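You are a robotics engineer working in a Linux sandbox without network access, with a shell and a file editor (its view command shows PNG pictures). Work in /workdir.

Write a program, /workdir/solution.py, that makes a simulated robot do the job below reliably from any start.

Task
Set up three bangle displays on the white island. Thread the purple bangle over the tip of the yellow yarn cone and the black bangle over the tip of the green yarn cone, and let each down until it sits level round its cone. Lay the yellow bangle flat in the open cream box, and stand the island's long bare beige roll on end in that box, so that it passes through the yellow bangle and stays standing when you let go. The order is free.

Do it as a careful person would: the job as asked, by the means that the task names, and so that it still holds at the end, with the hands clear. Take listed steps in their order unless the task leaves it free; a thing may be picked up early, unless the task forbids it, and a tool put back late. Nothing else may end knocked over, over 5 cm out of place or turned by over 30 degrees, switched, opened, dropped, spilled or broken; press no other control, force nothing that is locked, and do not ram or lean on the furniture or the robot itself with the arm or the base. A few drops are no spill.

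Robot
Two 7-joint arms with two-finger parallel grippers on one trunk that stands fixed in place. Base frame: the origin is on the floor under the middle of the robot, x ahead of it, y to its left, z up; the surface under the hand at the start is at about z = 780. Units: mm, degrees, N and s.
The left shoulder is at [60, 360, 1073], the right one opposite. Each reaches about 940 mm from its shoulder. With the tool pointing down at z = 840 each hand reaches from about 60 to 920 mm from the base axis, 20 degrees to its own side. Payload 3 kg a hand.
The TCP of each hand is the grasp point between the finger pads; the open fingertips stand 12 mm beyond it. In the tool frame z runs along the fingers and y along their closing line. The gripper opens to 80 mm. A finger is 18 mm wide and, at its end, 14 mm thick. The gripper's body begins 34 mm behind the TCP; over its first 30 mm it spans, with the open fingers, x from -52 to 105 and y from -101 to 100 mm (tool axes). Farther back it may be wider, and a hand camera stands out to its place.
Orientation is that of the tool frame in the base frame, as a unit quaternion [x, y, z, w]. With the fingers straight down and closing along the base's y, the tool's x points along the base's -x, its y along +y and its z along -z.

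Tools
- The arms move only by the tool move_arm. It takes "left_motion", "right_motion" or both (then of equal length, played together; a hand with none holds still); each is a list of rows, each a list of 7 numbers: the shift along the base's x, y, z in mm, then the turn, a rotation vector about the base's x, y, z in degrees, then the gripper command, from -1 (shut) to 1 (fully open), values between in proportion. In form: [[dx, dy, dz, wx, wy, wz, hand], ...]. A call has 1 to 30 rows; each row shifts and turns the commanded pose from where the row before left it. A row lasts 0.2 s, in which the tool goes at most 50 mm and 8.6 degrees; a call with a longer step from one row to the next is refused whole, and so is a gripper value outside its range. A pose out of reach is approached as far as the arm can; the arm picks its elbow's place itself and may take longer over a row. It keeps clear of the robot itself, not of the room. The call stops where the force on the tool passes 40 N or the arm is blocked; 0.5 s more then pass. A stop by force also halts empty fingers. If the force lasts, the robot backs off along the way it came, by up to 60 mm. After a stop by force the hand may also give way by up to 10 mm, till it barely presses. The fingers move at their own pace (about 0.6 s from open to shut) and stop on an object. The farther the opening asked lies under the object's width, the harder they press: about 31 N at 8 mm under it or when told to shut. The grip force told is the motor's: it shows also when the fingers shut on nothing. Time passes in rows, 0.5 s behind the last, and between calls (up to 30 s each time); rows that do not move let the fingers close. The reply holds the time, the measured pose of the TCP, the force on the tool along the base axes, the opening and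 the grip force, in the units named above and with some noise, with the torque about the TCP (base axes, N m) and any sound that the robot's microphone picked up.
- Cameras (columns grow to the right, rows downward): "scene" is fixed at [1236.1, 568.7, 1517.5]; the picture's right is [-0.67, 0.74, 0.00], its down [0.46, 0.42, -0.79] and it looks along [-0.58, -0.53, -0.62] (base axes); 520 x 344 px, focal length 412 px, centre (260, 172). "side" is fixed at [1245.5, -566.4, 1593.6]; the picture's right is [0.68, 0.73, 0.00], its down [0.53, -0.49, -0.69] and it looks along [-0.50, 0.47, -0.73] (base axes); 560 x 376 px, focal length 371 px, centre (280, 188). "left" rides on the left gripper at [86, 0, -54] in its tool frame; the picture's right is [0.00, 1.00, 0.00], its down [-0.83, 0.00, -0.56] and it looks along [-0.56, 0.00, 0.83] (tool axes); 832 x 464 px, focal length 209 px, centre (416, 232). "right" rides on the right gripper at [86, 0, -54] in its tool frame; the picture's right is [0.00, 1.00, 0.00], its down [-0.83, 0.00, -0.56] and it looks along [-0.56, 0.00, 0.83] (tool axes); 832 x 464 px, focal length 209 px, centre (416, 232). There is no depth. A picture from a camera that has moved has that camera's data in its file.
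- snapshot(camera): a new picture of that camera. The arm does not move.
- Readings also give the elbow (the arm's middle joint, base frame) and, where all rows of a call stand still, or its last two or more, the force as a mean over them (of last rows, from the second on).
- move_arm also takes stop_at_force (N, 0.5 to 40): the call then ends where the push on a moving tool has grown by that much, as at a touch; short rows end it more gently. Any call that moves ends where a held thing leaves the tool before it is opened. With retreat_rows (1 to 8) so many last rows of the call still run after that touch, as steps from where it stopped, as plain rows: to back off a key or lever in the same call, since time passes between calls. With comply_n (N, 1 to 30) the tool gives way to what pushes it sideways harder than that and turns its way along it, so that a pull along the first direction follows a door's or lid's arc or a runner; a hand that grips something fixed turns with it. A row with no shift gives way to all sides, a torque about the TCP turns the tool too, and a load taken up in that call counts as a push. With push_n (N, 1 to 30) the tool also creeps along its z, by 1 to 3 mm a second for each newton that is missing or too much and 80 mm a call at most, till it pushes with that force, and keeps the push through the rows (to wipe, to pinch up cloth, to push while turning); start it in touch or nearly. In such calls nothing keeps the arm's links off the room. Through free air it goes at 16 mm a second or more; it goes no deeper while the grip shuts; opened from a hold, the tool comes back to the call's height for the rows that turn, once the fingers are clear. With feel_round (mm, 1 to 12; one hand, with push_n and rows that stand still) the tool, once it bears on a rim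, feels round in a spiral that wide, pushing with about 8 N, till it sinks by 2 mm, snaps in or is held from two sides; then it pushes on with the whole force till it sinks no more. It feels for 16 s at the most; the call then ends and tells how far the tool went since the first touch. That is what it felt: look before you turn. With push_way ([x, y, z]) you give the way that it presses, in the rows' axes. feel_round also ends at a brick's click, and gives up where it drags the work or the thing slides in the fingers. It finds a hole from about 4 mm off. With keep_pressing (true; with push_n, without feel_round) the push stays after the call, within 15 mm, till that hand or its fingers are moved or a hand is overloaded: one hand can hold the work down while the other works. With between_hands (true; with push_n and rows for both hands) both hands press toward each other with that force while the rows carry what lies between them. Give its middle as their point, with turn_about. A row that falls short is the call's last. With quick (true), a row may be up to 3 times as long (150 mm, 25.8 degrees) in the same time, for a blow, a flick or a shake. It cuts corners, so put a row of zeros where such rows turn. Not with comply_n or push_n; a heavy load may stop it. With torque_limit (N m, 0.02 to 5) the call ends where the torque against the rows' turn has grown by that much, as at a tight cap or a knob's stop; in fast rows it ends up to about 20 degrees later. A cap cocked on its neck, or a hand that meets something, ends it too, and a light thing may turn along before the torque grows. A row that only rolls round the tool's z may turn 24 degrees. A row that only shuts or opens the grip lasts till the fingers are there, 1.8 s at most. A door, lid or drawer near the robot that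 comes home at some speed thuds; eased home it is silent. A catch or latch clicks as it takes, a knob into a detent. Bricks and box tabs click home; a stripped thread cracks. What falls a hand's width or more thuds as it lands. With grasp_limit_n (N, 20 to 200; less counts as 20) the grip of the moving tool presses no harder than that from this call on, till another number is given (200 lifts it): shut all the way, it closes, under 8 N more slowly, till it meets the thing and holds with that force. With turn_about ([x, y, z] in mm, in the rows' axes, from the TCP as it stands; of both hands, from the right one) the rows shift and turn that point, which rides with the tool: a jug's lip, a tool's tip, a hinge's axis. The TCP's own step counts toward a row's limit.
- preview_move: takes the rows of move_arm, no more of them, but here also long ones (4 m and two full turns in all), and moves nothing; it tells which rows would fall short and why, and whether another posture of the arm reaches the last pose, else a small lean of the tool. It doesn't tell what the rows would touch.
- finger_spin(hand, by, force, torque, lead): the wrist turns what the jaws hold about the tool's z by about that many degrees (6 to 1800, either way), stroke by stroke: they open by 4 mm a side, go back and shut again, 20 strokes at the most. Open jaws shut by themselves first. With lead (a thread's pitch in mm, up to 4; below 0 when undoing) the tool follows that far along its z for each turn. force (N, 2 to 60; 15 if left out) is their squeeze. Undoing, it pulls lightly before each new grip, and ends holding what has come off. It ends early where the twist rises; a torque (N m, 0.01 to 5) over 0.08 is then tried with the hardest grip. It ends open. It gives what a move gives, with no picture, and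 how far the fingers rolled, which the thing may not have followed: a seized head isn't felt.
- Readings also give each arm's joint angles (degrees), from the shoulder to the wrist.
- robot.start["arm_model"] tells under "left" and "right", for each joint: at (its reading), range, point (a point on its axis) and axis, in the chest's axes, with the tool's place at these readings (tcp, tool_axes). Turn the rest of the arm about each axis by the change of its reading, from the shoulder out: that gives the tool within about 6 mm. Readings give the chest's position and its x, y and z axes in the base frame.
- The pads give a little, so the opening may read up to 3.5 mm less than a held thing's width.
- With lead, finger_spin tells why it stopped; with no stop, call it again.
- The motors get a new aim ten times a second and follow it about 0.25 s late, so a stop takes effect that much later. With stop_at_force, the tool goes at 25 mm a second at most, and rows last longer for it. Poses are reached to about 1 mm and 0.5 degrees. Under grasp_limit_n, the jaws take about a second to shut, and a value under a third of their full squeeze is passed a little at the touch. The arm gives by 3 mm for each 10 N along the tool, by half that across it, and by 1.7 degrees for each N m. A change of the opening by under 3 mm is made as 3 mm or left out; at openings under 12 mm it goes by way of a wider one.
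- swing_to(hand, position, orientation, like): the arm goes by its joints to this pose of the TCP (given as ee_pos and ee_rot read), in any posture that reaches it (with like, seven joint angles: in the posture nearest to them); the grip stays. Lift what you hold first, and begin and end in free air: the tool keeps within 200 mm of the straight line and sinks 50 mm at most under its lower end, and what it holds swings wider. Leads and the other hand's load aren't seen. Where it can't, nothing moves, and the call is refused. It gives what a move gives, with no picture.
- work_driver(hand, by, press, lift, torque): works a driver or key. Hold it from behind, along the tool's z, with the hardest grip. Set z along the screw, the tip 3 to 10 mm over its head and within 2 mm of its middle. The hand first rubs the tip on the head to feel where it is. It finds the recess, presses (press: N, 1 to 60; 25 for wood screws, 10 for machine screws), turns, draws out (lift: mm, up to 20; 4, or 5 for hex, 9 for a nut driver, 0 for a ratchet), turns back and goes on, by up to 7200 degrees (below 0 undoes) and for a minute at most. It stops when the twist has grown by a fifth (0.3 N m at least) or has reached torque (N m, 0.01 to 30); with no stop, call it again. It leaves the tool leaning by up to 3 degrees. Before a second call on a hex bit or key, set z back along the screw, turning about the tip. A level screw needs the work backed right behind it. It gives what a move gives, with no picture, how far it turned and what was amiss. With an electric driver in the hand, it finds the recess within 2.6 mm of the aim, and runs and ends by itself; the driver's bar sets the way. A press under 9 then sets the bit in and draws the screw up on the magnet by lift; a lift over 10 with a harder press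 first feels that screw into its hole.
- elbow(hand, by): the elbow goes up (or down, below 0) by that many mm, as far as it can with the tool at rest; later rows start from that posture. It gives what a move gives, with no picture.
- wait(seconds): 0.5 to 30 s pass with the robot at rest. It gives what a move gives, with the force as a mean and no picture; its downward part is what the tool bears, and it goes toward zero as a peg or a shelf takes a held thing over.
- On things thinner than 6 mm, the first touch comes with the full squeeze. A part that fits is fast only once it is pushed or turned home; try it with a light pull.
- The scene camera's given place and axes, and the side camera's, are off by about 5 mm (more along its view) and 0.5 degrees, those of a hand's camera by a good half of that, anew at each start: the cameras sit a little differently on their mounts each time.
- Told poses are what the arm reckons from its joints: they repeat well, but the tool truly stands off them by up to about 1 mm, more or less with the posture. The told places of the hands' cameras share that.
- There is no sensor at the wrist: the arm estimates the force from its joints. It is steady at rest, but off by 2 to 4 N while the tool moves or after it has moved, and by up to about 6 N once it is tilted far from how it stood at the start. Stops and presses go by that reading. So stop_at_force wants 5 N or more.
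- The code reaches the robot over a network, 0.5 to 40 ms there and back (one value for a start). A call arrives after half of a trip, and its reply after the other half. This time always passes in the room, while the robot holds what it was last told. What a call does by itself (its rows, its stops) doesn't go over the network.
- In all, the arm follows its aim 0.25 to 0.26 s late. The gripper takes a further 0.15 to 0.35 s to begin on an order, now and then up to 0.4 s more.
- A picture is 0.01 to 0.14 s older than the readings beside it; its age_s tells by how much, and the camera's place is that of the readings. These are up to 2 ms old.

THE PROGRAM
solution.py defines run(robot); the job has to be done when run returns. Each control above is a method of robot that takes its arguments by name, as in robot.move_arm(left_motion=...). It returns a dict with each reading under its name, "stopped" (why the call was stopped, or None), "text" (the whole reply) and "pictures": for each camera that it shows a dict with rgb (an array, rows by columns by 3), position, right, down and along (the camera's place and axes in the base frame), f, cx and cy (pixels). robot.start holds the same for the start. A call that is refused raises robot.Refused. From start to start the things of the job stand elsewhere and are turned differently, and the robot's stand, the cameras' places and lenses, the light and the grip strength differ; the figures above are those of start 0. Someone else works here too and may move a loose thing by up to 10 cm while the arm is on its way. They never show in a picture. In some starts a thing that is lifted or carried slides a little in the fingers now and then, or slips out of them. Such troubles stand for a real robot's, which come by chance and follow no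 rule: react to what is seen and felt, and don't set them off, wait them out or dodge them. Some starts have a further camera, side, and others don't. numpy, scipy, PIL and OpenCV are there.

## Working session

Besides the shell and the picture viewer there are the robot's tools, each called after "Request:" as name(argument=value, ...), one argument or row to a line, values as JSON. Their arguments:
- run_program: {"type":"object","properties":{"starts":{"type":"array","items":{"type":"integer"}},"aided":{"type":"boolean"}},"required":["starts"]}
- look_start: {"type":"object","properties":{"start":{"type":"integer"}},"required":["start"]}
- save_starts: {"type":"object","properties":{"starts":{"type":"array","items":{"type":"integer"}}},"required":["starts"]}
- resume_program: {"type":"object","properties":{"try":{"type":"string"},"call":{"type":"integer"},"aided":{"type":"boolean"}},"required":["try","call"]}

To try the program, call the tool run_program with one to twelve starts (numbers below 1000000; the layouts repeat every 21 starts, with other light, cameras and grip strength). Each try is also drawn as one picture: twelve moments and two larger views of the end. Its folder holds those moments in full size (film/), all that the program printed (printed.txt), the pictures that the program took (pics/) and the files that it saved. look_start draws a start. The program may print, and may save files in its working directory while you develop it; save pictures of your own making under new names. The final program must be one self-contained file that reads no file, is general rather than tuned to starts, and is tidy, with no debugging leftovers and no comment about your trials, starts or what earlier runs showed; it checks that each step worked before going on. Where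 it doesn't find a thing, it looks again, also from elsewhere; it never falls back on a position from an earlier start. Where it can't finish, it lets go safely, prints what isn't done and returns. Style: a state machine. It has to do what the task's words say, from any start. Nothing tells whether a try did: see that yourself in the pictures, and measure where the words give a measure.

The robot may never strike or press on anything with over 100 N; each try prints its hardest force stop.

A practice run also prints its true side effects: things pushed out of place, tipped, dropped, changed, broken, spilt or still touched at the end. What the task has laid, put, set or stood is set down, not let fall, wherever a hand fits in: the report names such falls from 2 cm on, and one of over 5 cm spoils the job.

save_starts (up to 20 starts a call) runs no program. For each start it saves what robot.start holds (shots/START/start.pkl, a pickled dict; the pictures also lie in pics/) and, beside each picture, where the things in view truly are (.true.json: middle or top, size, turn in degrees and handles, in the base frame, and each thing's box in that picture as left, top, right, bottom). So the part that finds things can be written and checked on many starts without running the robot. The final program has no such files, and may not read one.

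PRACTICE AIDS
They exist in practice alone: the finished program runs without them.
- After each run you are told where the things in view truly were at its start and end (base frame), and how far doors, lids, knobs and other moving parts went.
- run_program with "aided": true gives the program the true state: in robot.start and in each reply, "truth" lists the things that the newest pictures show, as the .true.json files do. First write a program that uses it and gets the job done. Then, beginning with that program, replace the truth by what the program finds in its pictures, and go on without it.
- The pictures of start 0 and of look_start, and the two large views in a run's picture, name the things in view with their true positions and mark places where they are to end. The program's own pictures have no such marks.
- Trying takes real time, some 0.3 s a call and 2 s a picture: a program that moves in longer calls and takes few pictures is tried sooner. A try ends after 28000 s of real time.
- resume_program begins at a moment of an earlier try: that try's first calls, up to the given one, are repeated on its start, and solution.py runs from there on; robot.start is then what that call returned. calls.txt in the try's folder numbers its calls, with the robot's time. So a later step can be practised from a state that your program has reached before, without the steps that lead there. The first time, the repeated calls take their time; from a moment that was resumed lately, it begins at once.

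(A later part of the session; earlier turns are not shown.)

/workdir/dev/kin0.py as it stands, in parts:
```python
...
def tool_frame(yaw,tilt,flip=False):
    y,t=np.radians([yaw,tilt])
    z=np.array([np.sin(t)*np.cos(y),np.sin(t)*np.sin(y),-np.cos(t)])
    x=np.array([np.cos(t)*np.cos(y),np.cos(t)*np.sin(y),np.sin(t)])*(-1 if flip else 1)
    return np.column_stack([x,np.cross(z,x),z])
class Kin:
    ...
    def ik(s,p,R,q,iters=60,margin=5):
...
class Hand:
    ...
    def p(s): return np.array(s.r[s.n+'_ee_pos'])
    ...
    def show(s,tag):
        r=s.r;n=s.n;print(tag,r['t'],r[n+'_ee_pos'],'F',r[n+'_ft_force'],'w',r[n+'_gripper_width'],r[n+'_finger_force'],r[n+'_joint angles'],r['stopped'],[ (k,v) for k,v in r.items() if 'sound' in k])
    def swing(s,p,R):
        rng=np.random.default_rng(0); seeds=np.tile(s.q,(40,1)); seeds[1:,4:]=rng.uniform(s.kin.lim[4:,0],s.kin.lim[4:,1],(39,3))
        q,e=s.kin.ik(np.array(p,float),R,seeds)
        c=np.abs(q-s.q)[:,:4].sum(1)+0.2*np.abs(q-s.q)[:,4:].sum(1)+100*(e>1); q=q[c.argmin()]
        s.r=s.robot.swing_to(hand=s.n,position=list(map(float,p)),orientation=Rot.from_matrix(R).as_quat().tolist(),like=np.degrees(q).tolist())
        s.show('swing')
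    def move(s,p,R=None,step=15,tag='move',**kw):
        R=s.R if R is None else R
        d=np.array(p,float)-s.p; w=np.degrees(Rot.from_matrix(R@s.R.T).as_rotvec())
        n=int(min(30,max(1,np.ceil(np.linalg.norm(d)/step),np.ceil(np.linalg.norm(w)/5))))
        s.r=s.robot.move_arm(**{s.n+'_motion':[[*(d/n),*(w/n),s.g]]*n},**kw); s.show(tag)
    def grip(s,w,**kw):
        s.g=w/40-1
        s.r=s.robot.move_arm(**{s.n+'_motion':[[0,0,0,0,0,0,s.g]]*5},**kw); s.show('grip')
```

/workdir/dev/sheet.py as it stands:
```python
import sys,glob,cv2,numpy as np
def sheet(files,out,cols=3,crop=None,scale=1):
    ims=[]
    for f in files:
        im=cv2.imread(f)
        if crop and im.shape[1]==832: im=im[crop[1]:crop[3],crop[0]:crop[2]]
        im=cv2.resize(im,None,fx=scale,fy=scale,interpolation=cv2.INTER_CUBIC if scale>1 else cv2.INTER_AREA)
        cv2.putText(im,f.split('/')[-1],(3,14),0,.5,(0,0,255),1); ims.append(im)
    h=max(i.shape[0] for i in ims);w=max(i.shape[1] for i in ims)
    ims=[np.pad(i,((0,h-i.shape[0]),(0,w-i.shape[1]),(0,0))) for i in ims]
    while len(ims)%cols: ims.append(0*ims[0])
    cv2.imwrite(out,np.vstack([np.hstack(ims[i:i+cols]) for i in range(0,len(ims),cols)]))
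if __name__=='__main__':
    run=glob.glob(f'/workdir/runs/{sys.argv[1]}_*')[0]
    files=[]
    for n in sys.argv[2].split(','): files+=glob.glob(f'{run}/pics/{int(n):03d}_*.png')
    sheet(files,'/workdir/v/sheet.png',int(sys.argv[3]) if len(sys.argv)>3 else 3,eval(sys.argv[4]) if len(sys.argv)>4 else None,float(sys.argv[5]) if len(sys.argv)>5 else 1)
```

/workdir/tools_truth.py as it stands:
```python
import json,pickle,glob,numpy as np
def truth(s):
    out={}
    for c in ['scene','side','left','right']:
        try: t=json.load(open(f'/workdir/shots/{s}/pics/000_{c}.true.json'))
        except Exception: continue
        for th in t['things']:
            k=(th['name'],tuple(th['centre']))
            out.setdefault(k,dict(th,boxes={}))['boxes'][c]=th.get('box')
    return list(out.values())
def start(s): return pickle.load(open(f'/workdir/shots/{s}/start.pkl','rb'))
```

View /workdir/v/pads.png

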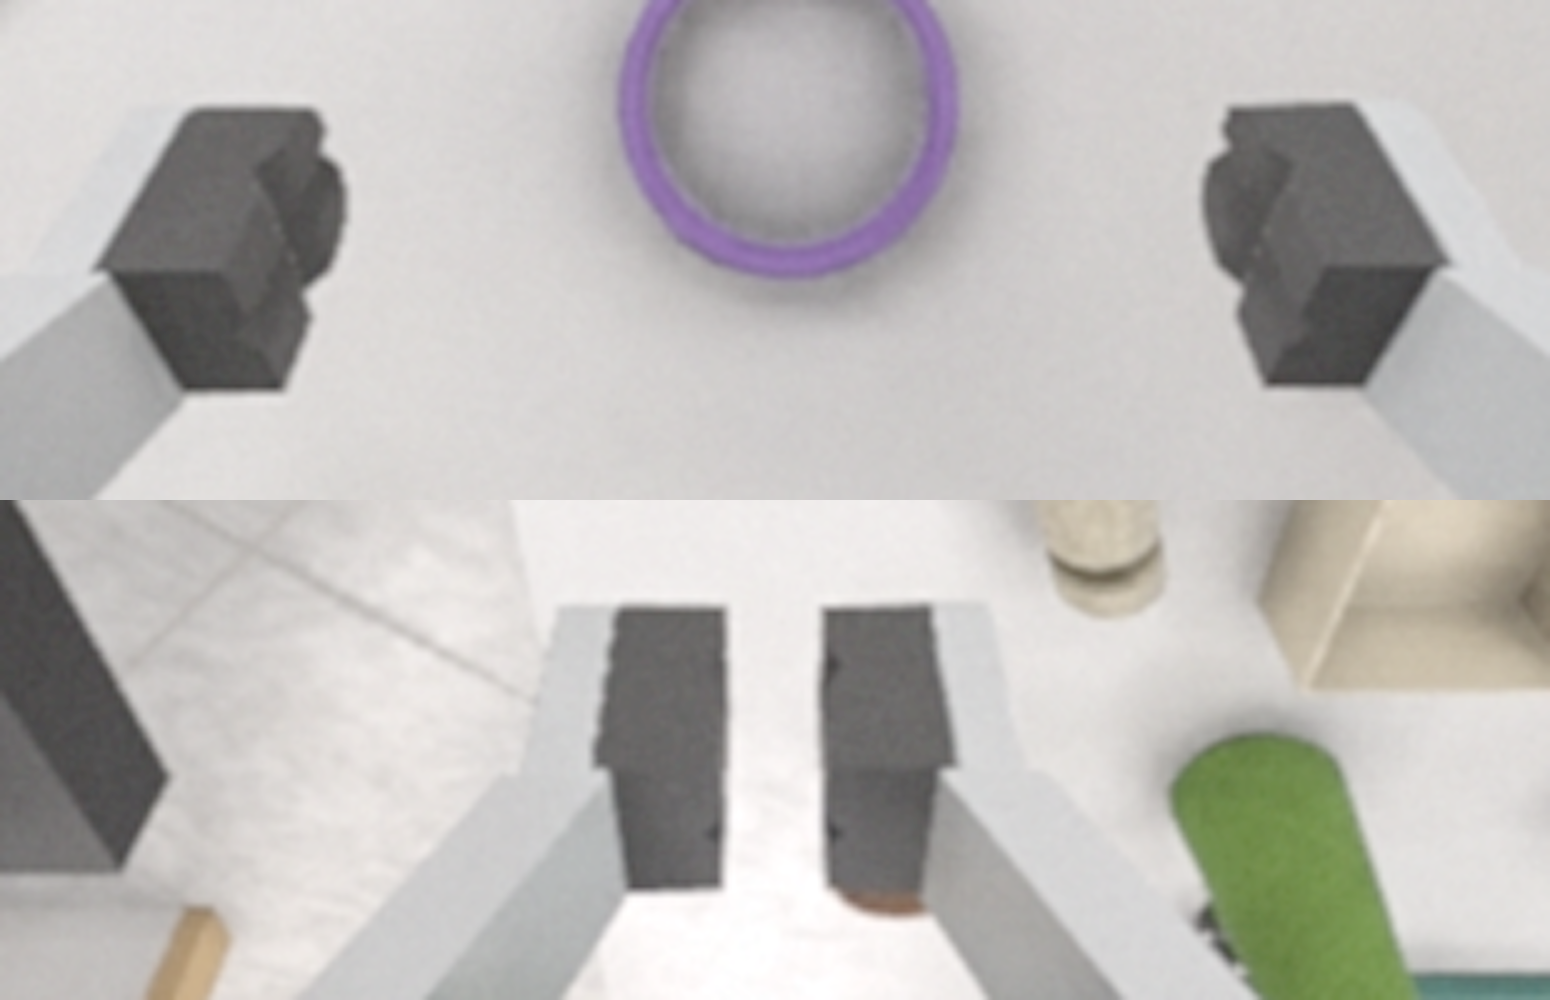

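View /workdir/v/sheet.png

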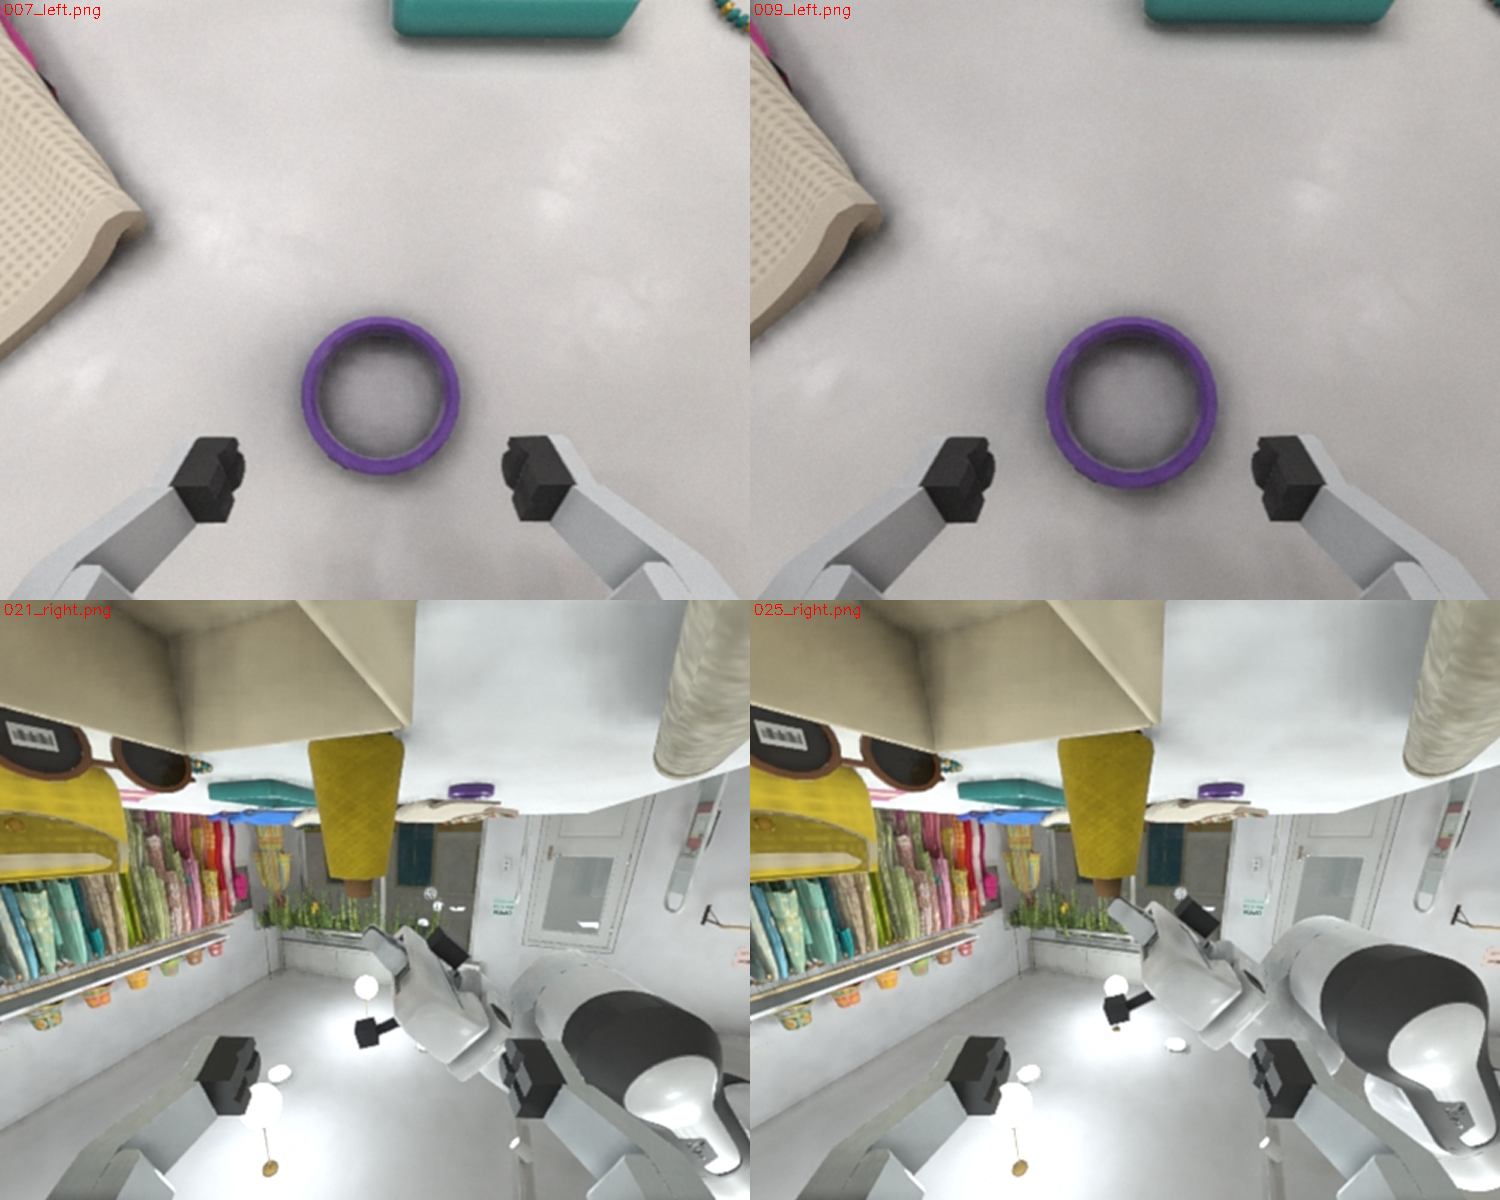

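```bash
cd /workdir; cat >> tools_truth.py <<'E'
def layout(s):
    T=truth(s%21)
    t0=json.load(open(f'/workdir/shots/{s%21}/pics/000_scene.true.json'))['things']
    b=[t for t in T if t['name']=='bangle']; c=[t for t in T if t['name']=='yarn cone']
    g=lambda n:[t for t in T if t['name']==n][0]
    f=lambda t:np.array(t['centre'][:2]+[t['yaw']])
    return dict(purple=f(b[0]),black=f(b[1]),yellow=f(b[2]),brown=f(b[3]),ycone=f(c[0]),gcone=f(c[1]),box=f(g('small gift box')),roll=f(g('bracelet roll')))
E
cat > /tmp/b.py <<'E'
import sys; sys.path[:0]=['/workdir','/workdir/dev']
from kin0 import *; from tools_truth import *
d=start(0); K={h:Kin(d['arm_model'][h],np.array(d['chest position'])) for h in('left','right')}
rng=np.random.default_rng(0)
yaws=np.arange(-180,180,20)
def feas(h,xy,z,th):
    k=K[h]; n=10
    P=[];R=[]
    for y in yaws:
        P+=[[xy[0]-15*np.cos(np.radians(y)),xy[1]-15*np.sin(np.radians(y)),z]]*n; R+=[tool_frame(y,th)]*n
    seeds=np.tile(k.q0,(len(P),1)); seeds[:,4:]=rng.uniform(k.lim[4:,0],k.lim[4:,1],(len(P),3)); seeds[:,1]=.7; seeds[:,2]=rng.uniform(-.6,.6,len(P))
    q,e=k.ik(np.array(P),np.array(R),seeds)
    m=np.degrees(np.minimum(q-k.lim[:,0],k.lim[:,1]-q).min(1)); m[e>1]=-1
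    m=m.reshape(-1,n).max(1)
    return ''.join('.' if v<0 else str(min(9,int(v/4))) for v in m)
print(yaws)
t=time.time()
for s in range(21):
    L=layout(s)
    print(s,L['purple'][:2],feas('left',L['purple'],796,50),L['ycone'][:2],feas('left',L['ycone'],850,50),'|',L['black'][:2],feas('right',L['black'],796,50),L['gcone'][:2],feas('right',L['gcone'],850,50),[t['centre'][:2] for t in truth(s) if 'ram' in t['name']])
print(time.time()-t)
E
python3 /tmp/b.py
```

```text
[-180 -160 -140 -120 -100  -80  -60  -40  -20    0   20   40   60   80
  100  120  140  160]
0 [768. 373.] ....89999489998... [837.  61.] .....9999998...... | [ 821. -458.] ....3999879996.... [ 778. -323.] ....89999699999... [[890.0, -590.0]]
1 [879. 341.] ......8998997..... [859.  -2.] .....475887....... | [ 914. -408.] ......577687...... [ 711. -244.] ...69999965999996. []
2 [644. 268.] 689999993389999986 [915. 216.] ......786897...... | [ 748. -354.] ....999983799993.. [ 742. -197.] ....799997699999.. []
3 [680. 394.] ..699999725999998. [668.  95.] ..9999975999998... | [ 608. -545.] 899999961599999988 [759. -84.] ......9999899996.. []
4 [668. 462.] ..6999999339999995 [833.  14.] .....8989996...... | [ 858. -336.] .....499989995.... [ 662. -153.] ...799999748999996 []
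5 [804. 259.] ....6999769997.... [788.  -8.] ....79999998...... | [ 735. -445.] ...799995499998... [ 856. -113.] .......8999998.... []
6 [684. 309.] ..799999528999995. [780. 194.] ....9999799999.... | [ 790. -428.] ....7999759999.... [ 920. -412.] ......799778...... []
7 [684.  97.] ..7999963899994... [ 802. -144.] .....45576........ | [ 661. -305.] .48999997249999996 [ 861. -428.] .....89999999..... []
8 [834. 393.] .....799979998.... [873. 238.] .....79989998..... | [ 618. -304.] 999999997139999999 [ 816. -308.] .....9999899996... []
9 [719. 230.] ...999994499998... [839. 223.] .....99999999..... | [ 627. -202.] 768999999417999999 [ 682. -379.] ..999999748999998. []
10 [665. 466.] ..6999999339999996 [635. 315.] 999999995389999999 | [ 526. -487.] 99999985.278999999 [ 739. -425.] ...899997599999... []
11 [842. 312.] .....799979995.... [709. 173.] ..6999995799999... | [ 638. -128.] ...699999725999997 [ 924. -425.] ......699778...... []
12 [667. 330.] .5899999527999998. [861. 149.] .....89989994..... | [ 875. -374.] ......8998998..... [ 845. -536.] .....99999998..... [[890.0, -640.0]]
13 [780. 336.] ....79998499996... [635. 288.] 999999994499999999 | [ 773. -119.] ......999969998... [ 659. -144.] ...799999848999997 []
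14 [765. 252.] ....99996599995... [906. 338.] ......8989997..... | [ 586. -156.] 999999999515999999 [ 834. -302.] .....899999999.... []
15 [679. 195.] ..89999825999996.. [817. 254.] ....7999999998.... | [ 654. -257.] ..7999999339999997 [ 918. -315.] ......5998797..... [[840.0, -440.0]]
16 [654. 241.] .7999999339999997. [942. 298.] .......74787...... | [ 834. -221.] ......89999998.... [ 663. -292.] .59999999459999998 []
17 [887. 384.] ......7997997..... [866. 197.] .....89989997..... | [ 752. -402.] ...499997499998... [ 715. -207.] ....9999975999995. []
18 [796. 176.] ....7999689994.... [871. -40.] ......5466........ | [ 868. -428.] .....59998997..... [ 660. -249.] ..8999999559999998 []
19 [521. 456.] 9999999871.6899999 [766. 322.] ....99999699999... | [ 652. -331.] 679999996249999997 [ 864. -137.] .......9998997.... []
20 [750. 201.] ...69999469999.... [874. 255.] .....79999998..... | [ 642. -262.] 778999999339999998 [ 788. -214.] .....9999989999... []
4.875285387039185
```

```bash
cd /workdir; cat >> dev/kin0.py <<'E'
    def hover(s,low,high,R):
        k=s.kin; rng=np.random.default_rng(0); n=60
        seeds=np.tile(k.q0,(n,1)); seeds[:,4:]=rng.uniform(k.lim[4:,0],k.lim[4:,1],(n,3)); seeds[:,1]=.7; seeds[:,2]=rng.uniform(-.5,.5,n)
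        q,e=k.ik(np.array(low,float),R,seeds); q2,e2=k.ik(np.array(high,float),R,q,25)
        m=lambda q:np.degrees(np.minimum(q-k.lim[:,0],k.lim[:,1]-q).min(1))
        sc=np.minimum(np.minimum(m(q),m(q2)),25)-100*(e+e2>2)-3*np.abs(q2-s.q).sum(1)-5*np.abs(q2[:,2]); i=sc.argmax()
        print('plan',np.degrees(q[i]).round(),np.degrees(q2[i]).round())
        s.r=s.robot.swing_to(hand=s.n,position=list(map(float,high)),orientation=Rot.from_matrix(R).as_quat().tolist(),like=np.degrees(q2[i]).tolist())
        s.show('hover')
def fwd(yaw): return np.array([np.cos(np.radians(yaw)),np.sin(np.radians(yaw)),0])
E
cat dev/kin0.py > solution.py; cat >> solution.py <<'E'
def run(robot):
    L=Hand(robot,'left'); Rh=Hand(robot,'right')
    def snap(c,tag=''):
        r=robot.snapshot(camera=c)
        if c=='left': print('   snap',[(t['name'],t['centre'],t.get('tilt')) for t in r.get('truth',[]) if t['name'] in('bangle','yarn cone') and t['centre'][1]>0])
    ring=np.array([768,373,788.]); cone=np.array([837,61,780.])
    th=50; R=tool_frame(40,th); F=15; f=fwd(40)
    L.hover(ring-F*f+[0,0,8],ring-F*f+[0,0,150],R)
    L.move(ring-(F+25)*f+[0,0,40],R)
    L.move(ring-(F+25)*f+[0,0,8.5],R,step=6,stop_at_force=6); snap('left')
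    L.move(ring-F*f+[0,0,8.5],R,step=5); snap('left')
    L.grip(0); snap('left')
    if L.r['left_gripper_width']<50: L.grip(80); return
    L.move(ring-F*f+[0,0,60],R,step=8); snap('left'); 
    L.move(ring-F*f+[0,0,175],R); snap('left')
    yaw=-20; R=tool_frame(yaw,th); f=fwd(yaw)
    Rh.swing([760,-150,950],tool_frame(70,75,True))
    L.hover(cone-F*f+[0,0,60],cone-F*f+[0,0,180],R); snap('left'); snap('right')
    for z in (130,100,85,75,65,55):
        L.move(cone-F*f+[0,0,z],R,step=4,stop_at_force=5); snap('left'); snap('right')
        if L.r['stopped']: break
    L.grip(80); snap('left'); snap('right')
    L.move(L.p-40*f,R,step=5); snap('left'); snap('right')
    L.move(L.p+[0,0,100],R); snap('left')
E
```

```text
(no output)
```

Request:
run_program(
  starts=[0],
  aided=true,
)

```text
start 0: the program ran to its end; ended at 33 s after 30 calls; force stops 0; side effects: none; picture: runs/005_start0/film.png
truly, at the start (base frame, mm): bangle middle [768.0, 373.0, 788.0], turned -121.0 degrees; yarn cone middle [837.0, 61.0, 847.0], turned -102.0 degrees; bangle middle [821.0, -458.0, 788.0], turned 64.0 degrees; yarn cone middle [778.0, -323.0, 847.0], turned 38.0 degrees; bangle middle [518.0, -50.0, 788.0], turned 95.0 degrees; small gift box middle [804.0, -147.0, 802.0], turned 91.0 degrees; bracelet roll middle [637.0, -35.0, 801.0], turned 107.0 degrees; bangle middle [615.0, -400.0, 788.0], turned -90.0 degrees; snap press lever middle [888.0, -590.0, 1100.0], turned to -0.0 degrees (shut 0.0, open 48.0); leather tab middle [730.0, -570.0, 782.0], turned -84.0 degrees; snap press ram middle [890.0, -590.0, 925.0], slid to -0.0 (shut 0.0, open 40.0); leather tab middle [775.0, -570.0, 782.0], turned -90.0 degrees
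truly, at the end (base frame, mm): bangle middle [838.0, 63.0, 876.0], turned -179.0 degrees; yarn cone middle [838.0, 63.0, 847.0], turned -104.0 degrees; bangle middle [821.0, -458.0, 788.0], turned 64.0 degrees; yarn cone middle [778.0, -323.0, 847.0], turned 38.0 degrees; bangle middle [518.0, -50.0, 788.0], turned 95.0 degrees; small gift box middle [804.0, -147.0, 802.0], turned 91.0 degrees; bracelet roll middle [637.0, -35.0, 801.0], turned 107.0 degrees; earring holder middle [948.0, -210.0, 800.0], turned -100.0 degrees; sunglasses middle [995.0, -48.0, 804.0], turned -78.0 degrees; hat stretcher crank middle [977.0, -345.0, 812.0], turned to 0.0 degrees (shut 0.0, open 360.0); bangle middle [615.0, -400.0, 788.0], turned -90.0 degrees; bead bracelet middle [1068.0, 76.0, 784.0], turned -50.0 degrees; sorting dish middle [1090.0, 280.0, 792.0], turned -90.0 degrees; raffia clutch middle [1190.0, -30.0, 842.0], turned -85.0 degrees
truly, parts that move: snap press lever turns from 0 (shut) to 48 (open) degrees: -0 at the start, -0 to -0 on the way, -0 at the end; snap press ram slides from 0 (shut) to 40 (open) mm: -0 at the start, -0 to -0 on the way, -0 at the end; island bracelet drawer slides from 0 (shut) to 336 (open) mm: 0 at the start, 0 to 0 on the way, 0 at the end; hat stretcher crank turns from 0 (shut) to 360 (open) degrees: 0 at the start, 0 to 0 on the way, 0 at the end; island shell drawer slides from 0 (shut) to 336 (open) mm: 0 at the start, 0 to 0 on the way, 0 at the end
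1.5, -3.3, 105.5, -100.4, 31.6, -43.7] None []
   snap [('bangle', [768.0, 373.0, 788.0], 0), ('yarn cone', [837.0, 61.0, 847.0], 0)]
move 8.5 [756.7, 364.1, 796.5] F [0.5, 1.3, 1.7] w 80.0 0.1 [5.5, 43.7, -3.7, 101.5, -99.8, 29.7, -45.8] None []
   snap [('bangle', [768.0, 373.0, 788.0], 0), ('yarn cone', [837.0, 61.0, 847.0], 0)]
grip 10.4 [756.7, 363.9, 796.6] F [0.6, 1.3, 1.7] w 71.4 31.0 [5.5, 43.7, -3.7, 101.6, -99.8, 29.7, -45.7] None []
   snap [('bangle', [768.0, 375.0, 788.0], 1), ('yarn cone', [837.0, 61.0, 847.0], 0)]
move 12.4 [757.0, 363.5, 848.0] F [0.7, 1.6, 2.2] w 71.4 30.9 [5.2, 37.3, -3.3, 105.0, -94.6, 29.9, -52.6] None []
   snap [('bangle', [768.0, 375.0, 840.0], 0), ('yarn cone', [837.0, 61.0, 847.0], 0)]
move 14.6 [756.0, 363.3, 963.3] F [0.4, 1.1, -0.3] w 71.4 30.8 [3.6, 24.1, -1.3, 109.8, -81.7, 31.2, -68.8] None []
   snap [('bangle', [767.0, 375.0, 955.0], 0), ('yarn cone', [837.0, 61.0, 847.0], 0)]
swing 18.6 [760.4, -150.1, 949.9] F [-2.3, 0.8, 2.1] w 80.0 0.1 [-0.7, 36.4, 7.9, 99.4, 94.8, 58.0, -134.7] None []
plan [ 17.  61.  -6.  69. -92.  -7. -88.] [   3.   47.   17.   84.  -72.    4. -121.]
hover 20.7 [823.0, 66.6, 960.2] F [-0.2, 0.4, 0.9] w 71.4 31.0 [3.3, 46.3, 15.8, 83.8, -71.9, 3.6, -120.5] None []
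   snap [('bangle', [838.0, 64.0, 951.0], 0), ('yarn cone', [837.0, 61.0, 847.0], 0)]
move 23.9 [822.5, 65.8, 909.0] F [-0.7, 0.4, 2.6] w 71.4 31.1 [8.5, 51.7, 7.7, 79.3, -79.0, -1.8, -110.1] None []
   snap [('bangle', [837.0, 63.0, 900.0], 0), ('yarn cone', [837.0, 61.0, 847.0], 0)]
move 26.4 [823.2, 65.6, 884.9] F [-0.2, 0.1, 3.5] w 71.4 30.7 [10.9, 54.4, 4.4, 76.7, -81.7, -2.8, -105.2] stopped in row 8 (left hand): the force on the tool changed by as much as was asked; the commanded pose now lies on the row's line, as far along as the tool got []
   snap [('bangle', [838.0, 63.0, 876.0], 0), ('yarn cone', [837.0, 62.0, 848.0], 0)]
grip 28.4 [823.9, 66.3, 884.9] F [-0.7, 0.7, 2.6] w 80.0 0.0 [10.7, 54.5, 4.6, 76.7, -81.4, -2.8, -105.6] None []
   snap [('bangle', [838.0, 63.0, 876.0], 0), ('yarn cone', [838.0, 63.0, 847.0], 0)]
move 30.6 [786.6, 80.7, 884.2] F [0.2, 0.1, -0.2] w 80.0 0.0 [10.9, 49.0, 4.3, 80.1, -116.4, -3.0, -69.9] None []
   snap [('bangle', [838.0, 63.0, 876.0], 0), ('yarn cone', [838.0, 63.0, 847.0], 0)]
move 32.6 [785.5, 79.8, 984.9] F [-0.9, 0.2, 1.5] w 80.0 0.0 [9.7, 36.4, 5.4, 95.2, -68.4, -2.7, -117.9] None []
   snap [('bangle', [838.0, 63.0, 876.0], 0), ('yarn cone', [838.0, 63.0, 847.0], 0)]
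```

```bash
cd /workdir; ls runs/005_start0/pics/*.png | xargs -n1 basename | tr '\n' ' '; python3 dev/sheet.py 005 6,8,10,15,18,21,16,19,22,24,25,28 4 '(266,120,566,400)' 1.5
```

```text
000_left.png 000_right.png 000_scene.png 000_side.png 005_left.png 007_left.png 009_left.png 012_left.png 014_left.png 018_left.png 019_right.png 022_left.png 023_right.png 025_left.png 026_right.png 028_left.png 029_right.png 032_left.png 033_right.png 035_left.png 
```

View /workdir/v/sheet.png

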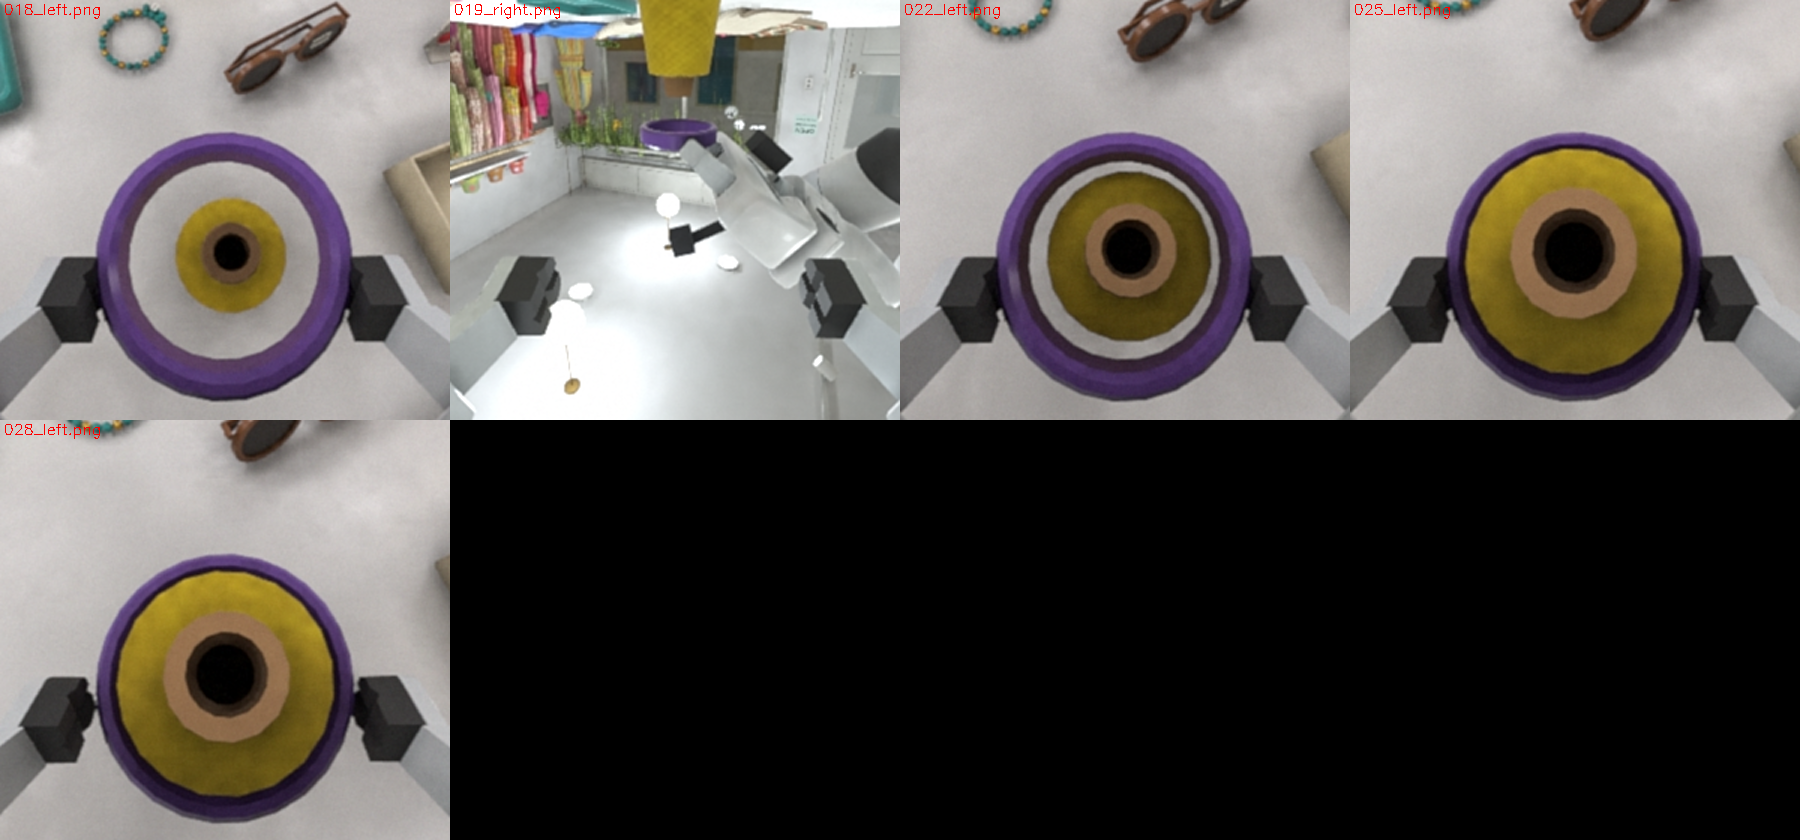

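```bash
cd /workdir; cat dev/kin0.py > solution.py; cat >> solution.py <<'E'
def run(robot):
    L=Hand(robot,'left'); H=Hand(robot,'right')
    def snap(c,names=('bangle',),y=None):
        r=robot.snapshot(camera=c)
        print('   snap',[(t['name'][:5],t['centre'],t.get('tilt')) for t in r.get('truth',[]) if t['name'] in names and np.linalg.norm(np.array(t['centre'][:2])-H.p[:2])<90])
    L.swing([520,420,1150],tool_frame(180,0))
    ring=np.array([821,-458,788.]); cone=np.array([778,-323,780.])
    th=40; R=tool_frame(-10,th); F=4; f=fwd(-10); e=2.5*fwd(80)
    H.hover(ring-F*f+[0,0,8],ring-F*f+[0,0,150],R); snap('right')
    H.move(ring-(F+25)*f+e+[0,0,40],R)
    H.move(ring-(F+25)*f+e+[0,0,8.5],R,step=6,stop_at_force=6); snap('right')
    H.move(ring-F*f+e+[0,0,8.5],R,step=5); snap('right')
    H.grip(0); snap('right')
    if H.r['right_gripper_width']<50: H.grip(80); return
    H.move(ring-F*f+[0,0,175],R); snap('right')
    yaw=10; R=tool_frame(yaw,th); f=fwd(yaw); N=('bangle','yarn cone')
    H.hover(cone-F*f+[0,0,100],cone-F*f+[0,0,180],R); snap('right',N)
    for z in (130,112,95):
        H.move(cone-F*f+[0,0,z],R,step=4,stop_at_force=5); snap('right',N)
        if H.r['stopped']: break
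    H.grip(80); snap('right',N)
    H.move(H.p-30*f,R,step=5); snap('right',N)
    H.move(H.p+[0,0,100],R)
    ring=np.array([518,-50,788.]); box=np.array([804,-147,780.])
    R=tool_frame(200,0)
    H.hover(ring+[0,0,8],ring+[0,0,170],R); H.grip(14); snap('right')
    H.move(ring+[2,2,40],R); H.move(ring+[2,2,8],R,step=6,stop_at_force=6); snap('right')
    H.grip(45); snap('right')
    H.move(ring+[0,0,170],R); snap('right')
    R=tool_frame(180,0); N=('bangle','small gift box')
    H.hover(box+[0,0,20],box+[0,0,170],R); snap('right',N)
    H.move(box+[0,0,70],R); snap('right',N)
    H.move(box+[0,0,14],R,step=5,stop_at_force=5); snap('right',N)
    H.grip(14); snap('right',N)
    H.move(box+[0,0,170],R); H.grip(80); snap('right',N)
    roll=np.array([637,-35,801.]); yaw=107; R=tool_frame(yaw,0); g=roll+30*fwd(yaw); N=('bracelet roll','bangle')
    H.hover(g,g+[0,0,170],R); snap('right',N)
    H.move(g+[0,0,40],R); H.move(g+[0,0,2],R,step=6,stop_at_force=6); snap('right',N)
    H.grip(0); snap('right',N)
    H.move(g+[0,0,300],R); snap('right',N); H.r=robot.wait(seconds=2); H.show('wait');snap('right',N)
    R=tool_frame(30,90)
    H.hover(box+[0,0,165],box+[0,0,320],R); snap('right',N)
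    L.swing([640,130,1000],tool_frame(-55,25,True)); snap('left',N)
    H.move(box+[0,0,230],R); snap('right',N); snap('left',N)
    H.move(box+[0,0,160],R,step=5,stop_at_force=5); snap('right',N); snap('left',N)
    H.grip(80); snap('right',N)
    H.move(H.p-90*fwd(30),R,step=8); snap('right',N); snap('left',N)
E
```

```text
(no output)
```

Request:
run_program(
  starts=[0],
  aided=true,
)

```text
start 0: the program ran to its end; ended at 96 s after 68 calls; force stops 0; side effects: bangle tipped; bangle doesn't lie flat; picture: runs/006_start0/film.png
truly, at the start (base frame, mm): bangle middle [768.0, 373.0, 788.0], turned -121.0 degrees; yarn cone middle [837.0, 61.0, 847.0], turned -102.0 degrees; bangle middle [821.0, -458.0, 788.0], turned 64.0 degrees; yarn cone middle [778.0, -323.0, 847.0], turned 38.0 degrees; bangle middle [518.0, -50.0, 788.0], turned 95.0 degrees; small gift box middle [804.0, -147.0, 802.0], turned 91.0 degrees; bracelet roll middle [637.0, -35.0, 801.0], turned 107.0 degrees; bangle middle [615.0, -400.0, 788.0], turned -90.0 degrees; snap press lever middle [888.0, -590.0, 1100.0], turned to -0.0 degrees (shut 0.0, open 48.0); leather tab middle [730.0, -570.0, 782.0], turned -84.0 degrees; snap press ram middle [890.0, -590.0, 925.0], slid to -0.0 (shut 0.0, open 40.0); leather tab middle [775.0, -570.0, 782.0], turned -90.0 degrees
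truly, at the end (base frame, mm): bangle middle [768.0, 373.0, 788.0], turned -121.0 degrees; yarn cone middle [837.0, 61.0, 847.0], turned -102.0 degrees; bangle middle [778.0, -323.0, 895.0], turned 82.0 degrees; yarn cone middle [779.0, -312.0, 847.0], turned 38.0 degrees; bangle middle [803.0, -146.0, 792.0], turned 73.0 degrees; small gift box middle [804.0, -147.0, 802.0], turned 91.0 degrees; bracelet roll middle [806.0, -148.0, 919.0], turned -139.0 degrees; earring holder middle [948.0, -210.0, 800.0], turned -100.0 degrees; bangle middle [615.0, -400.0, 788.0], turned -90.0 degrees; hat stretcher crank middle [977.0, -345.0, 812.0], turned to 0.0 degrees (shut 0.0, open 360.0); sunglasses middle [995.0, -48.0, 804.0], turned -78.0 degrees; leather tab middle [730.0, -570.0, 782.0], turned -84.0 degrees; leather tab middle [775.0, -570.0, 782.0], turned -90.0 degrees; snap press ram middle [890.0, -590.0, 925.0], slid to -0.0 (shut 0.0, open 40.0)
truly, parts that move: snap press lever turns from 0 (shut) to 48 (open) degrees: -0 at the start, -0 to -0 on the way, -0 at the end; snap press ram slides from 0 (shut) to 40 (open) mm: -0 at the start, -0 to -0 on the way, -0 at the end; hat stretcher crank turns from 0 (shut) to 360 (open) degrees: 0 at the start, 0 to 0 on the way, 0 at the end; island ribbon drawer slides from 0 (shut) to 336 (open) mm: 0 at the start, 0 to 0 on the way, 0 at the end; hat stretcher block slides from -22 (shut) to 0 (open) mm: 0 at the start, 0 to 0 on the way, 0 at the end; island shell drawer slides from 0 (shut) to 336 (open) mm: 0 at the start, 0 to 0 on the way, 0 at the end; island bracelet drawer slides from 0 (shut) to 336 (open) mm: 0 at the start, 0 to 0 on the way, 0 at the end; hat stretcher nut slides from -1 (shut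) to 26 (open) mm: 0 at the start, 0 to 0 on the way, 0 at the end
.9, 42.0, -57.9, 94.7, 38.5, 65.5, 83.0] None []
   snap [('brace', [637.0, -35.0, 801.0], 0)]
move 67.6 [628.4, -6.5, 841.7] F [-0.4, -0.9, 0.0] w 80.0 0.0 [72.7, 51.8, -48.9, 96.2, 46.5, 54.5, 78.9] None []
move 69.7 [628.0, -6.2, 802.8] F [-0.7, -0.5, 0.0] w 80.0 0.1 [70.6, 55.1, -45.7, 95.3, 48.5, 51.4, 78.1] None []
   snap [('brace', [637.0, -35.0, 801.0], 0)]
grip 71.9 [628.2, -6.4, 802.7] F [-1.1, -0.5, 0.0] w 40.9 30.3 [70.3, 55.0, -45.5, 95.2, 48.6, 51.6, 77.9] None []
   snap [('brace', [637.0, -35.0, 801.0], 0)]
move 76.4 [627.9, -6.2, 1100.8] F [0.3, -0.4, -0.9] w 40.9 30.5 [78.1, 34.9, -62.1, 84.5, 30.9, 79.2, 87.5] None []
   snap [('brace', [637.0, -35.0, 1100.0], 0)]
wait 79.0 [627.9, -6.2, 1100.9] F [0.3, -0.3, -0.7] w 40.9 30.5 [78.2, 34.9, -62.2, 84.5, 30.9, 79.1, 87.5] None []
   snap [('brace', [637.0, -35.0, 1100.0], 0)]
plan [-14.  43.  30. 100. 152.  45.  -1.] [-17.  28.  36.  99. 152.  31.   7.]
hover 83.2 [803.8, -147.3, 1100.1] F [-1.4, -1.2, 1.9] w 40.9 30.6 [-15.9, 28.0, 34.4, 99.0, 152.3, 31.7, 8.5] None []
   snap [('bangl', [802.0, -146.0, 792.0], 0), ('brace', [805.0, -147.0, 1070.0], 90)]
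swing 85.3 [640.1, 129.9, 1000.2] F [-0.7, 0.9, -0.3] w 80.0 0.0 [9.9, 10.4, 10.9, 123.0, 25.3, 28.3, -55.1] None []
   snap [('bangl', [802.0, -146.0, 792.0], 0), ('brace', [805.0, -147.0, 1070.0], 90)]
move 87.2 [803.7, -147.5, 1008.9] F [-2.4, -2.2, 3.4] w 40.9 30.6 [-14.1, 35.8, 31.2, 101.2, 153.0, 40.5, 2.5] None []
   snap [('bangl', [802.0, -146.0, 792.0], 0), ('brace', [805.0, -147.0, 979.0], 90)]
   snap [('bangl', [802.0, -146.0, 792.0], 0), ('brace', [805.0, -147.0, 979.0], 90)]
move 90.8 [804.2, -146.8, 949.0] F [-1.0, -0.8, 3.2] w 40.9 31.0 [-12.8, 42.2, 29.2, 100.5, 152.5, 45.3, -0.4] stopped in row 14 (right hand): the force on the tool changed by as much as was asked; the commanded pose now lies on the row's line, as far along as the tool got []
   snap [('bangl', [803.0, -146.0, 792.0], 0), ('brace', [805.0, -146.0, 919.0], 90)]
   snap [('bangl', [803.0, -146.0, 792.0], 0), ('brace', [805.0, -146.0, 919.0], 90)]
grip 92.8 [804.3, -146.9, 949.0] F [-1.2, -0.9, 3.4] w 80.0 0.1 [-12.8, 42.2, 29.3, 100.5, 152.5, 45.3, -0.4] None []
   snap [('bangl', [803.0, -146.0, 792.0], 0), ('brace', [806.0, -148.0, 919.0], 90)]
move 95.7 [726.2, -192.7, 949.1] F [-0.7, -1.1, 1.7] w 80.0 0.1 [-20.2, 30.4, 30.2, 121.0, 151.9, 55.1, 0.7] None []
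   snap [('bangl', [803.0, -146.0, 792.0], 0)]
   snap [('bangl', [803.0, -146.0, 792.0], 0)]
```

```bash
cd /workdir; head -52 runs/006_start0/printed.txt | cut -c1-170 | sed 's/None \[\]//' ; cat > dev/sheet.py <<'E'
import sys,glob,cv2,numpy as np
def sheet(files,out,cols=3,crop=None,scale=1):
    ims=[]
    for f in files:
        im=cv2.imread(f)
        if crop and im.shape[1]==832: im=im[crop[1]:crop[3],crop[0]:crop[2]]
        im=cv2.resize(im,None,fx=scale,fy=scale,interpolation=cv2.INTER_CUBIC if scale>1 else cv2.INTER_AREA)
        cv2.putText(im,f.split('/')[-1],(3,14),0,.5,(0,0,255),1); ims.append(im)
    h=max(i.shape[0] for i in ims);w=max(i.shape[1] for i in ims)
    ims=[np.pad(i,((0,h-i.shape[0]),(0,w-i.shape[1]),(0,0))) for i in ims]
    while len(ims)%cols: ims.append(0*ims[0])
    cv2.imwrite(out,np.vstack([np.hstack(ims[i:i+cols]) for i in range(0,len(ims),cols)]))
if __name__=='__main__':
    run=glob.glob(f'/workdir/runs/{sys.argv[1]}_*')[0]
    a,b=map(int,sys.argv[2].split('-'))
    files=[f for f in sorted(glob.glob(f'{run}/pics/*.png')) if a<=int(f.split('/')[-1].split('_')[0])<=b]
    sheet(files,'/workdir/v/sheet.png',int(sys.argv[3]) if len(sys.argv)>3 else 3,eval(sys.argv[4]) if len(sys.argv)>4 else None,float(sys.argv[5]) if len(sys.argv)>5 else 1)
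E
python3 dev/sheet.py 006 4-48 5 '(266,120,566,420)' 1
```

```text
swing 1.6 [519.7, 420.5, 1150.1] F [-0.3, 0.9, 0.5] w 80.0 0.1 [9.7, -17.8, -15.3, 125.4, -4.9, 72.1, -3.4] 
plan [  -8.   55.   -8.   89.  -61.   -8. -117.] [ -30.   39.   21.   98.  -61.    9. -130.]
hover 5.5 [817.4, -457.0, 938.3] F [-0.8, -1.1, 1.0] w 80.0 0.0 [-29.9, 39.3, 21.0, 97.7, -61.0, 9.1, -130.5] 
   snap [('bangl', [821.0, -458.0, 788.0], 0)]
move 7.7 [792.2, -450.8, 827.0] F [0.1, -2.0, 2.0] w 80.0 0.0 [-12.1, 48.1, -3.4, 92.7, -83.5, -5.0, -98.2] 
move 9.4 [792.7, -450.9, 797.0] F [0.2, -0.9, 1.5] w 80.0 0.0 [-9.1, 53.1, -7.3, 85.7, -99.1, -6.9, -79.8] 
   snap [('bangl', [821.0, -458.0, 788.0], 0)]
move 11.1 [817.6, -454.9, 797.0] F [0.8, -0.5, 1.2] w 80.0 0.1 [-14.0, 55.2, -0.5, 85.3, -78.5, -3.1, -104.5] 
   snap [('bangl', [821.0, -458.0, 788.0], 0)]
grip 12.9 [817.4, -455.2, 796.3] F [1.0, -1.0, 0.1] w 73.5 30.9 [-13.8, 55.3, -0.7, 85.3, -78.5, -3.0, -104.1] 
   snap [('bangl', [822.0, -456.0, 788.0], 0)]
move 15.9 [817.4, -457.5, 962.8] F [0.8, -1.0, 1.0] w 73.5 30.7 [-31.9, 37.0, 23.9, 98.7, -57.7, 11.2, -133.6] 
   snap [('bangl', [822.0, -458.0, 955.0], 0)]
plan [ -14.   40.   10.  105.  -65.   -7. -132.] [ -39.   36.   39.  109.  -67.    8. -139.]
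hover 17.2 [774.1, -323.5, 959.9] F [-0.7, -0.6, 2.0] w 73.5 30.3 [-38.0, 35.9, 38.3, 108.6, -66.3, 7.5, -139.2] 
   snap [('bangl', [779.0, -322.0, 952.0], 0), ('yarn ', [779.0, -312.0, 847.0], 0)]
move 20.6 [774.0, -323.4, 914.3] F [-0.5, -1.0, 1.9] w 73.5 30.4 [-31.5, 39.4, 29.9, 105.9, -74.1, 3.3, -130.8] stopped in row 13 (right hand): the force on the tool chan
   snap [('bangl', [779.0, -322.0, 906.0], 0), ('yarn ', [779.0, -312.0, 847.0], 0)]
grip 22.6 [774.0, -323.5, 914.3] F [-0.6, -1.1, 1.8] w 80.0 0.0 [-31.5, 39.5, 29.9, 105.9, -74.1, 3.4, -130.9] 
   snap [('bangl', [778.0, -323.0, 895.0], 39), ('yarn ', [779.0, -312.0, 847.0], 0)]
move 24.7 [744.7, -328.4, 913.9] F [-0.7, -0.4, 2.3] w 80.0 0.0 [-28.5, 34.5, 23.9, 110.2, -82.7, -1.2, -120.0] 
   snap [('bangl', [778.0, -323.0, 895.0], 39), ('yarn ', [779.0, -312.0, 847.0], 0)]
move 26.7 [744.6, -329.2, 1013.8] F [0.0, -0.9, 1.5] w 80.0 0.1 [-49.5, 27.8, 49.8, 116.9, -55.1, 9.5, -148.4] 
plan [  1.  33.  31. 124. -33.  31.  37.] [-12.  13.  47. 125. -13.  47.  23.]
hover 31.5 [517.7, -49.6, 958.0] F [0.7, -0.3, 0.0] w 80.0 0.0 [-9.9, 12.6, 44.8, 124.8, -12.2, 46.5, 22.5] 
grip 33.6 [517.8, -49.7, 958.1] F [0.7, 0.1, -0.5] w 14.4 0.0 [-9.8, 12.7, 44.8, 124.6, -12.3, 47.0, 22.6] 
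   snap [('bangl', [518.0, -50.0, 788.0], 0)]
move 36.2 [520.0, -48.0, 827.4] F [0.4, -1.0, 0.5] w 14.4 0.1 [-1.0, 29.7, 33.8, 124.5, -29.7, 33.9, 34.8] 
move 38.0 [519.6, -48.5, 796.8] F [-0.6, -1.4, 0.2] w 14.4 0.0 [1.5, 33.5, 30.5, 123.5, -32.9, 31.1, 36.5] 
   snap [('bangl', [518.0, -50.0, 788.0], 0)]
grip 44.3 [519.6, -48.4, 796.4] F [-0.5, -1.4, 0.1] w 34.8 0.0 [1.5, 33.5, 30.4, 123.5, -33.0, 31.1, 36.5] 
   snap [('bangl', [517.0, -49.0, 788.0], 0)]
move 47.1 [519.3, -49.6, 957.7] F [0.0, -1.2, 0.0] w 35.0 0.0 [-8.6, 12.7, 43.5, 124.5, -12.0, 46.8, 22.4] 
   snap [('bangl', [517.0, -50.0, 949.0], 0)]
plan [  7.  64.  15.  60. -16.  58.  22.] [  7.  52.  16.  59. -13.  71.  21.]
hover 49.8 [803.9, -146.7, 949.0] F [-1.8, -0.4, -1.0] w 34.8 0.1 [6.4, 52.0, 16.7, 58.7, -13.8, 71.1, 21.4] 
   snap [('bangl', [802.0, -146.0, 941.0], 0), ('small', [804.0, -147.0, 802.0], 0)]
move 51.7 [804.1, -147.1, 851.6] F [-0.4, -0.9, -0.3] w 35.0 0.0 [6.9, 58.5, 15.1, 61.5, -14.6, 61.7, 21.8] 
   snap [('bangl', [802.0, -147.0, 843.0], 0), ('small', [804.0, -147.0, 802.0], 0)]
move 54.9 [804.6, -146.8, 800.1] F [0.5, -1.3, -0.2] w 35.0 0.0 [7.6, 63.7, 14.1, 59.7, -14.8, 58.2, 22.1] stopped in row 12 (right hand): the force on the tool changed b
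   snap [('bangl', [803.0, -146.0, 792.0], 0), ('small', [804.0, -147.0, 802.0], 0)]
grip 57.0 [804.1, -147.1, 800.3] F [0.3, -1.6, 0.2] w 13.9 0.1 [7.6, 63.5, 14.1, 59.9, -14.7, 58.2, 22.1] 
   snap [('bangl', [802.0, -146.0, 792.0], 0), ('small', [804.0, -147.0, 802.0], 0)]
move 59.8 [803.9, -147.0, 950.6] F [-0.7, -0.5, 0.0] w 13.9 0.0 [7.3, 51.6, 15.0, 58.9, -12.3, 70.9, 21.1] 
grip 62.3 [803.8, -146.8, 950.5] F [-0.8, -0.5, -0.3] w 80.0 0.1 [7.3, 51.6, 15.0, 58.9, -12.3, 70.9, 21.1] 
   snap [('bangl', [802.0, -146.0, 792.0], 0), ('small', [804.0, -147.0, 802.0], 0)]
plan [ 65.  51. -38.  96.  40.  47.  82.] [ 79.  43. -60.  94.  40.  66.  82.]
hover 65.3 [628.3, -6.4, 970.8] F [0.4, -0.8, -0.6] w 80.0 0.1 [77.9, 42.0, -57.9, 94.7, 38.5, 65.5, 83.0] 
   snap [('brace', [637.0, -35.0, 801.0], 0)]
move 67.6 [628.4, -6.5, 841.7] F [-0.4, -0.9, 0.0] w 80.0 0.0 [72.7, 51.8, -48.9, 96.2, 46.5, 54.5, 78.9] 
move 69.7 [628.0, -6.2, 802.8] F [-0.7, -0.5, 0.0] w 80.0 0.1 [70.6, 55.1, -45.7, 95.3, 48.5, 51.4, 78.1] 
   snap [('brace', [637.0, -35.0, 801.0], 0)]
```

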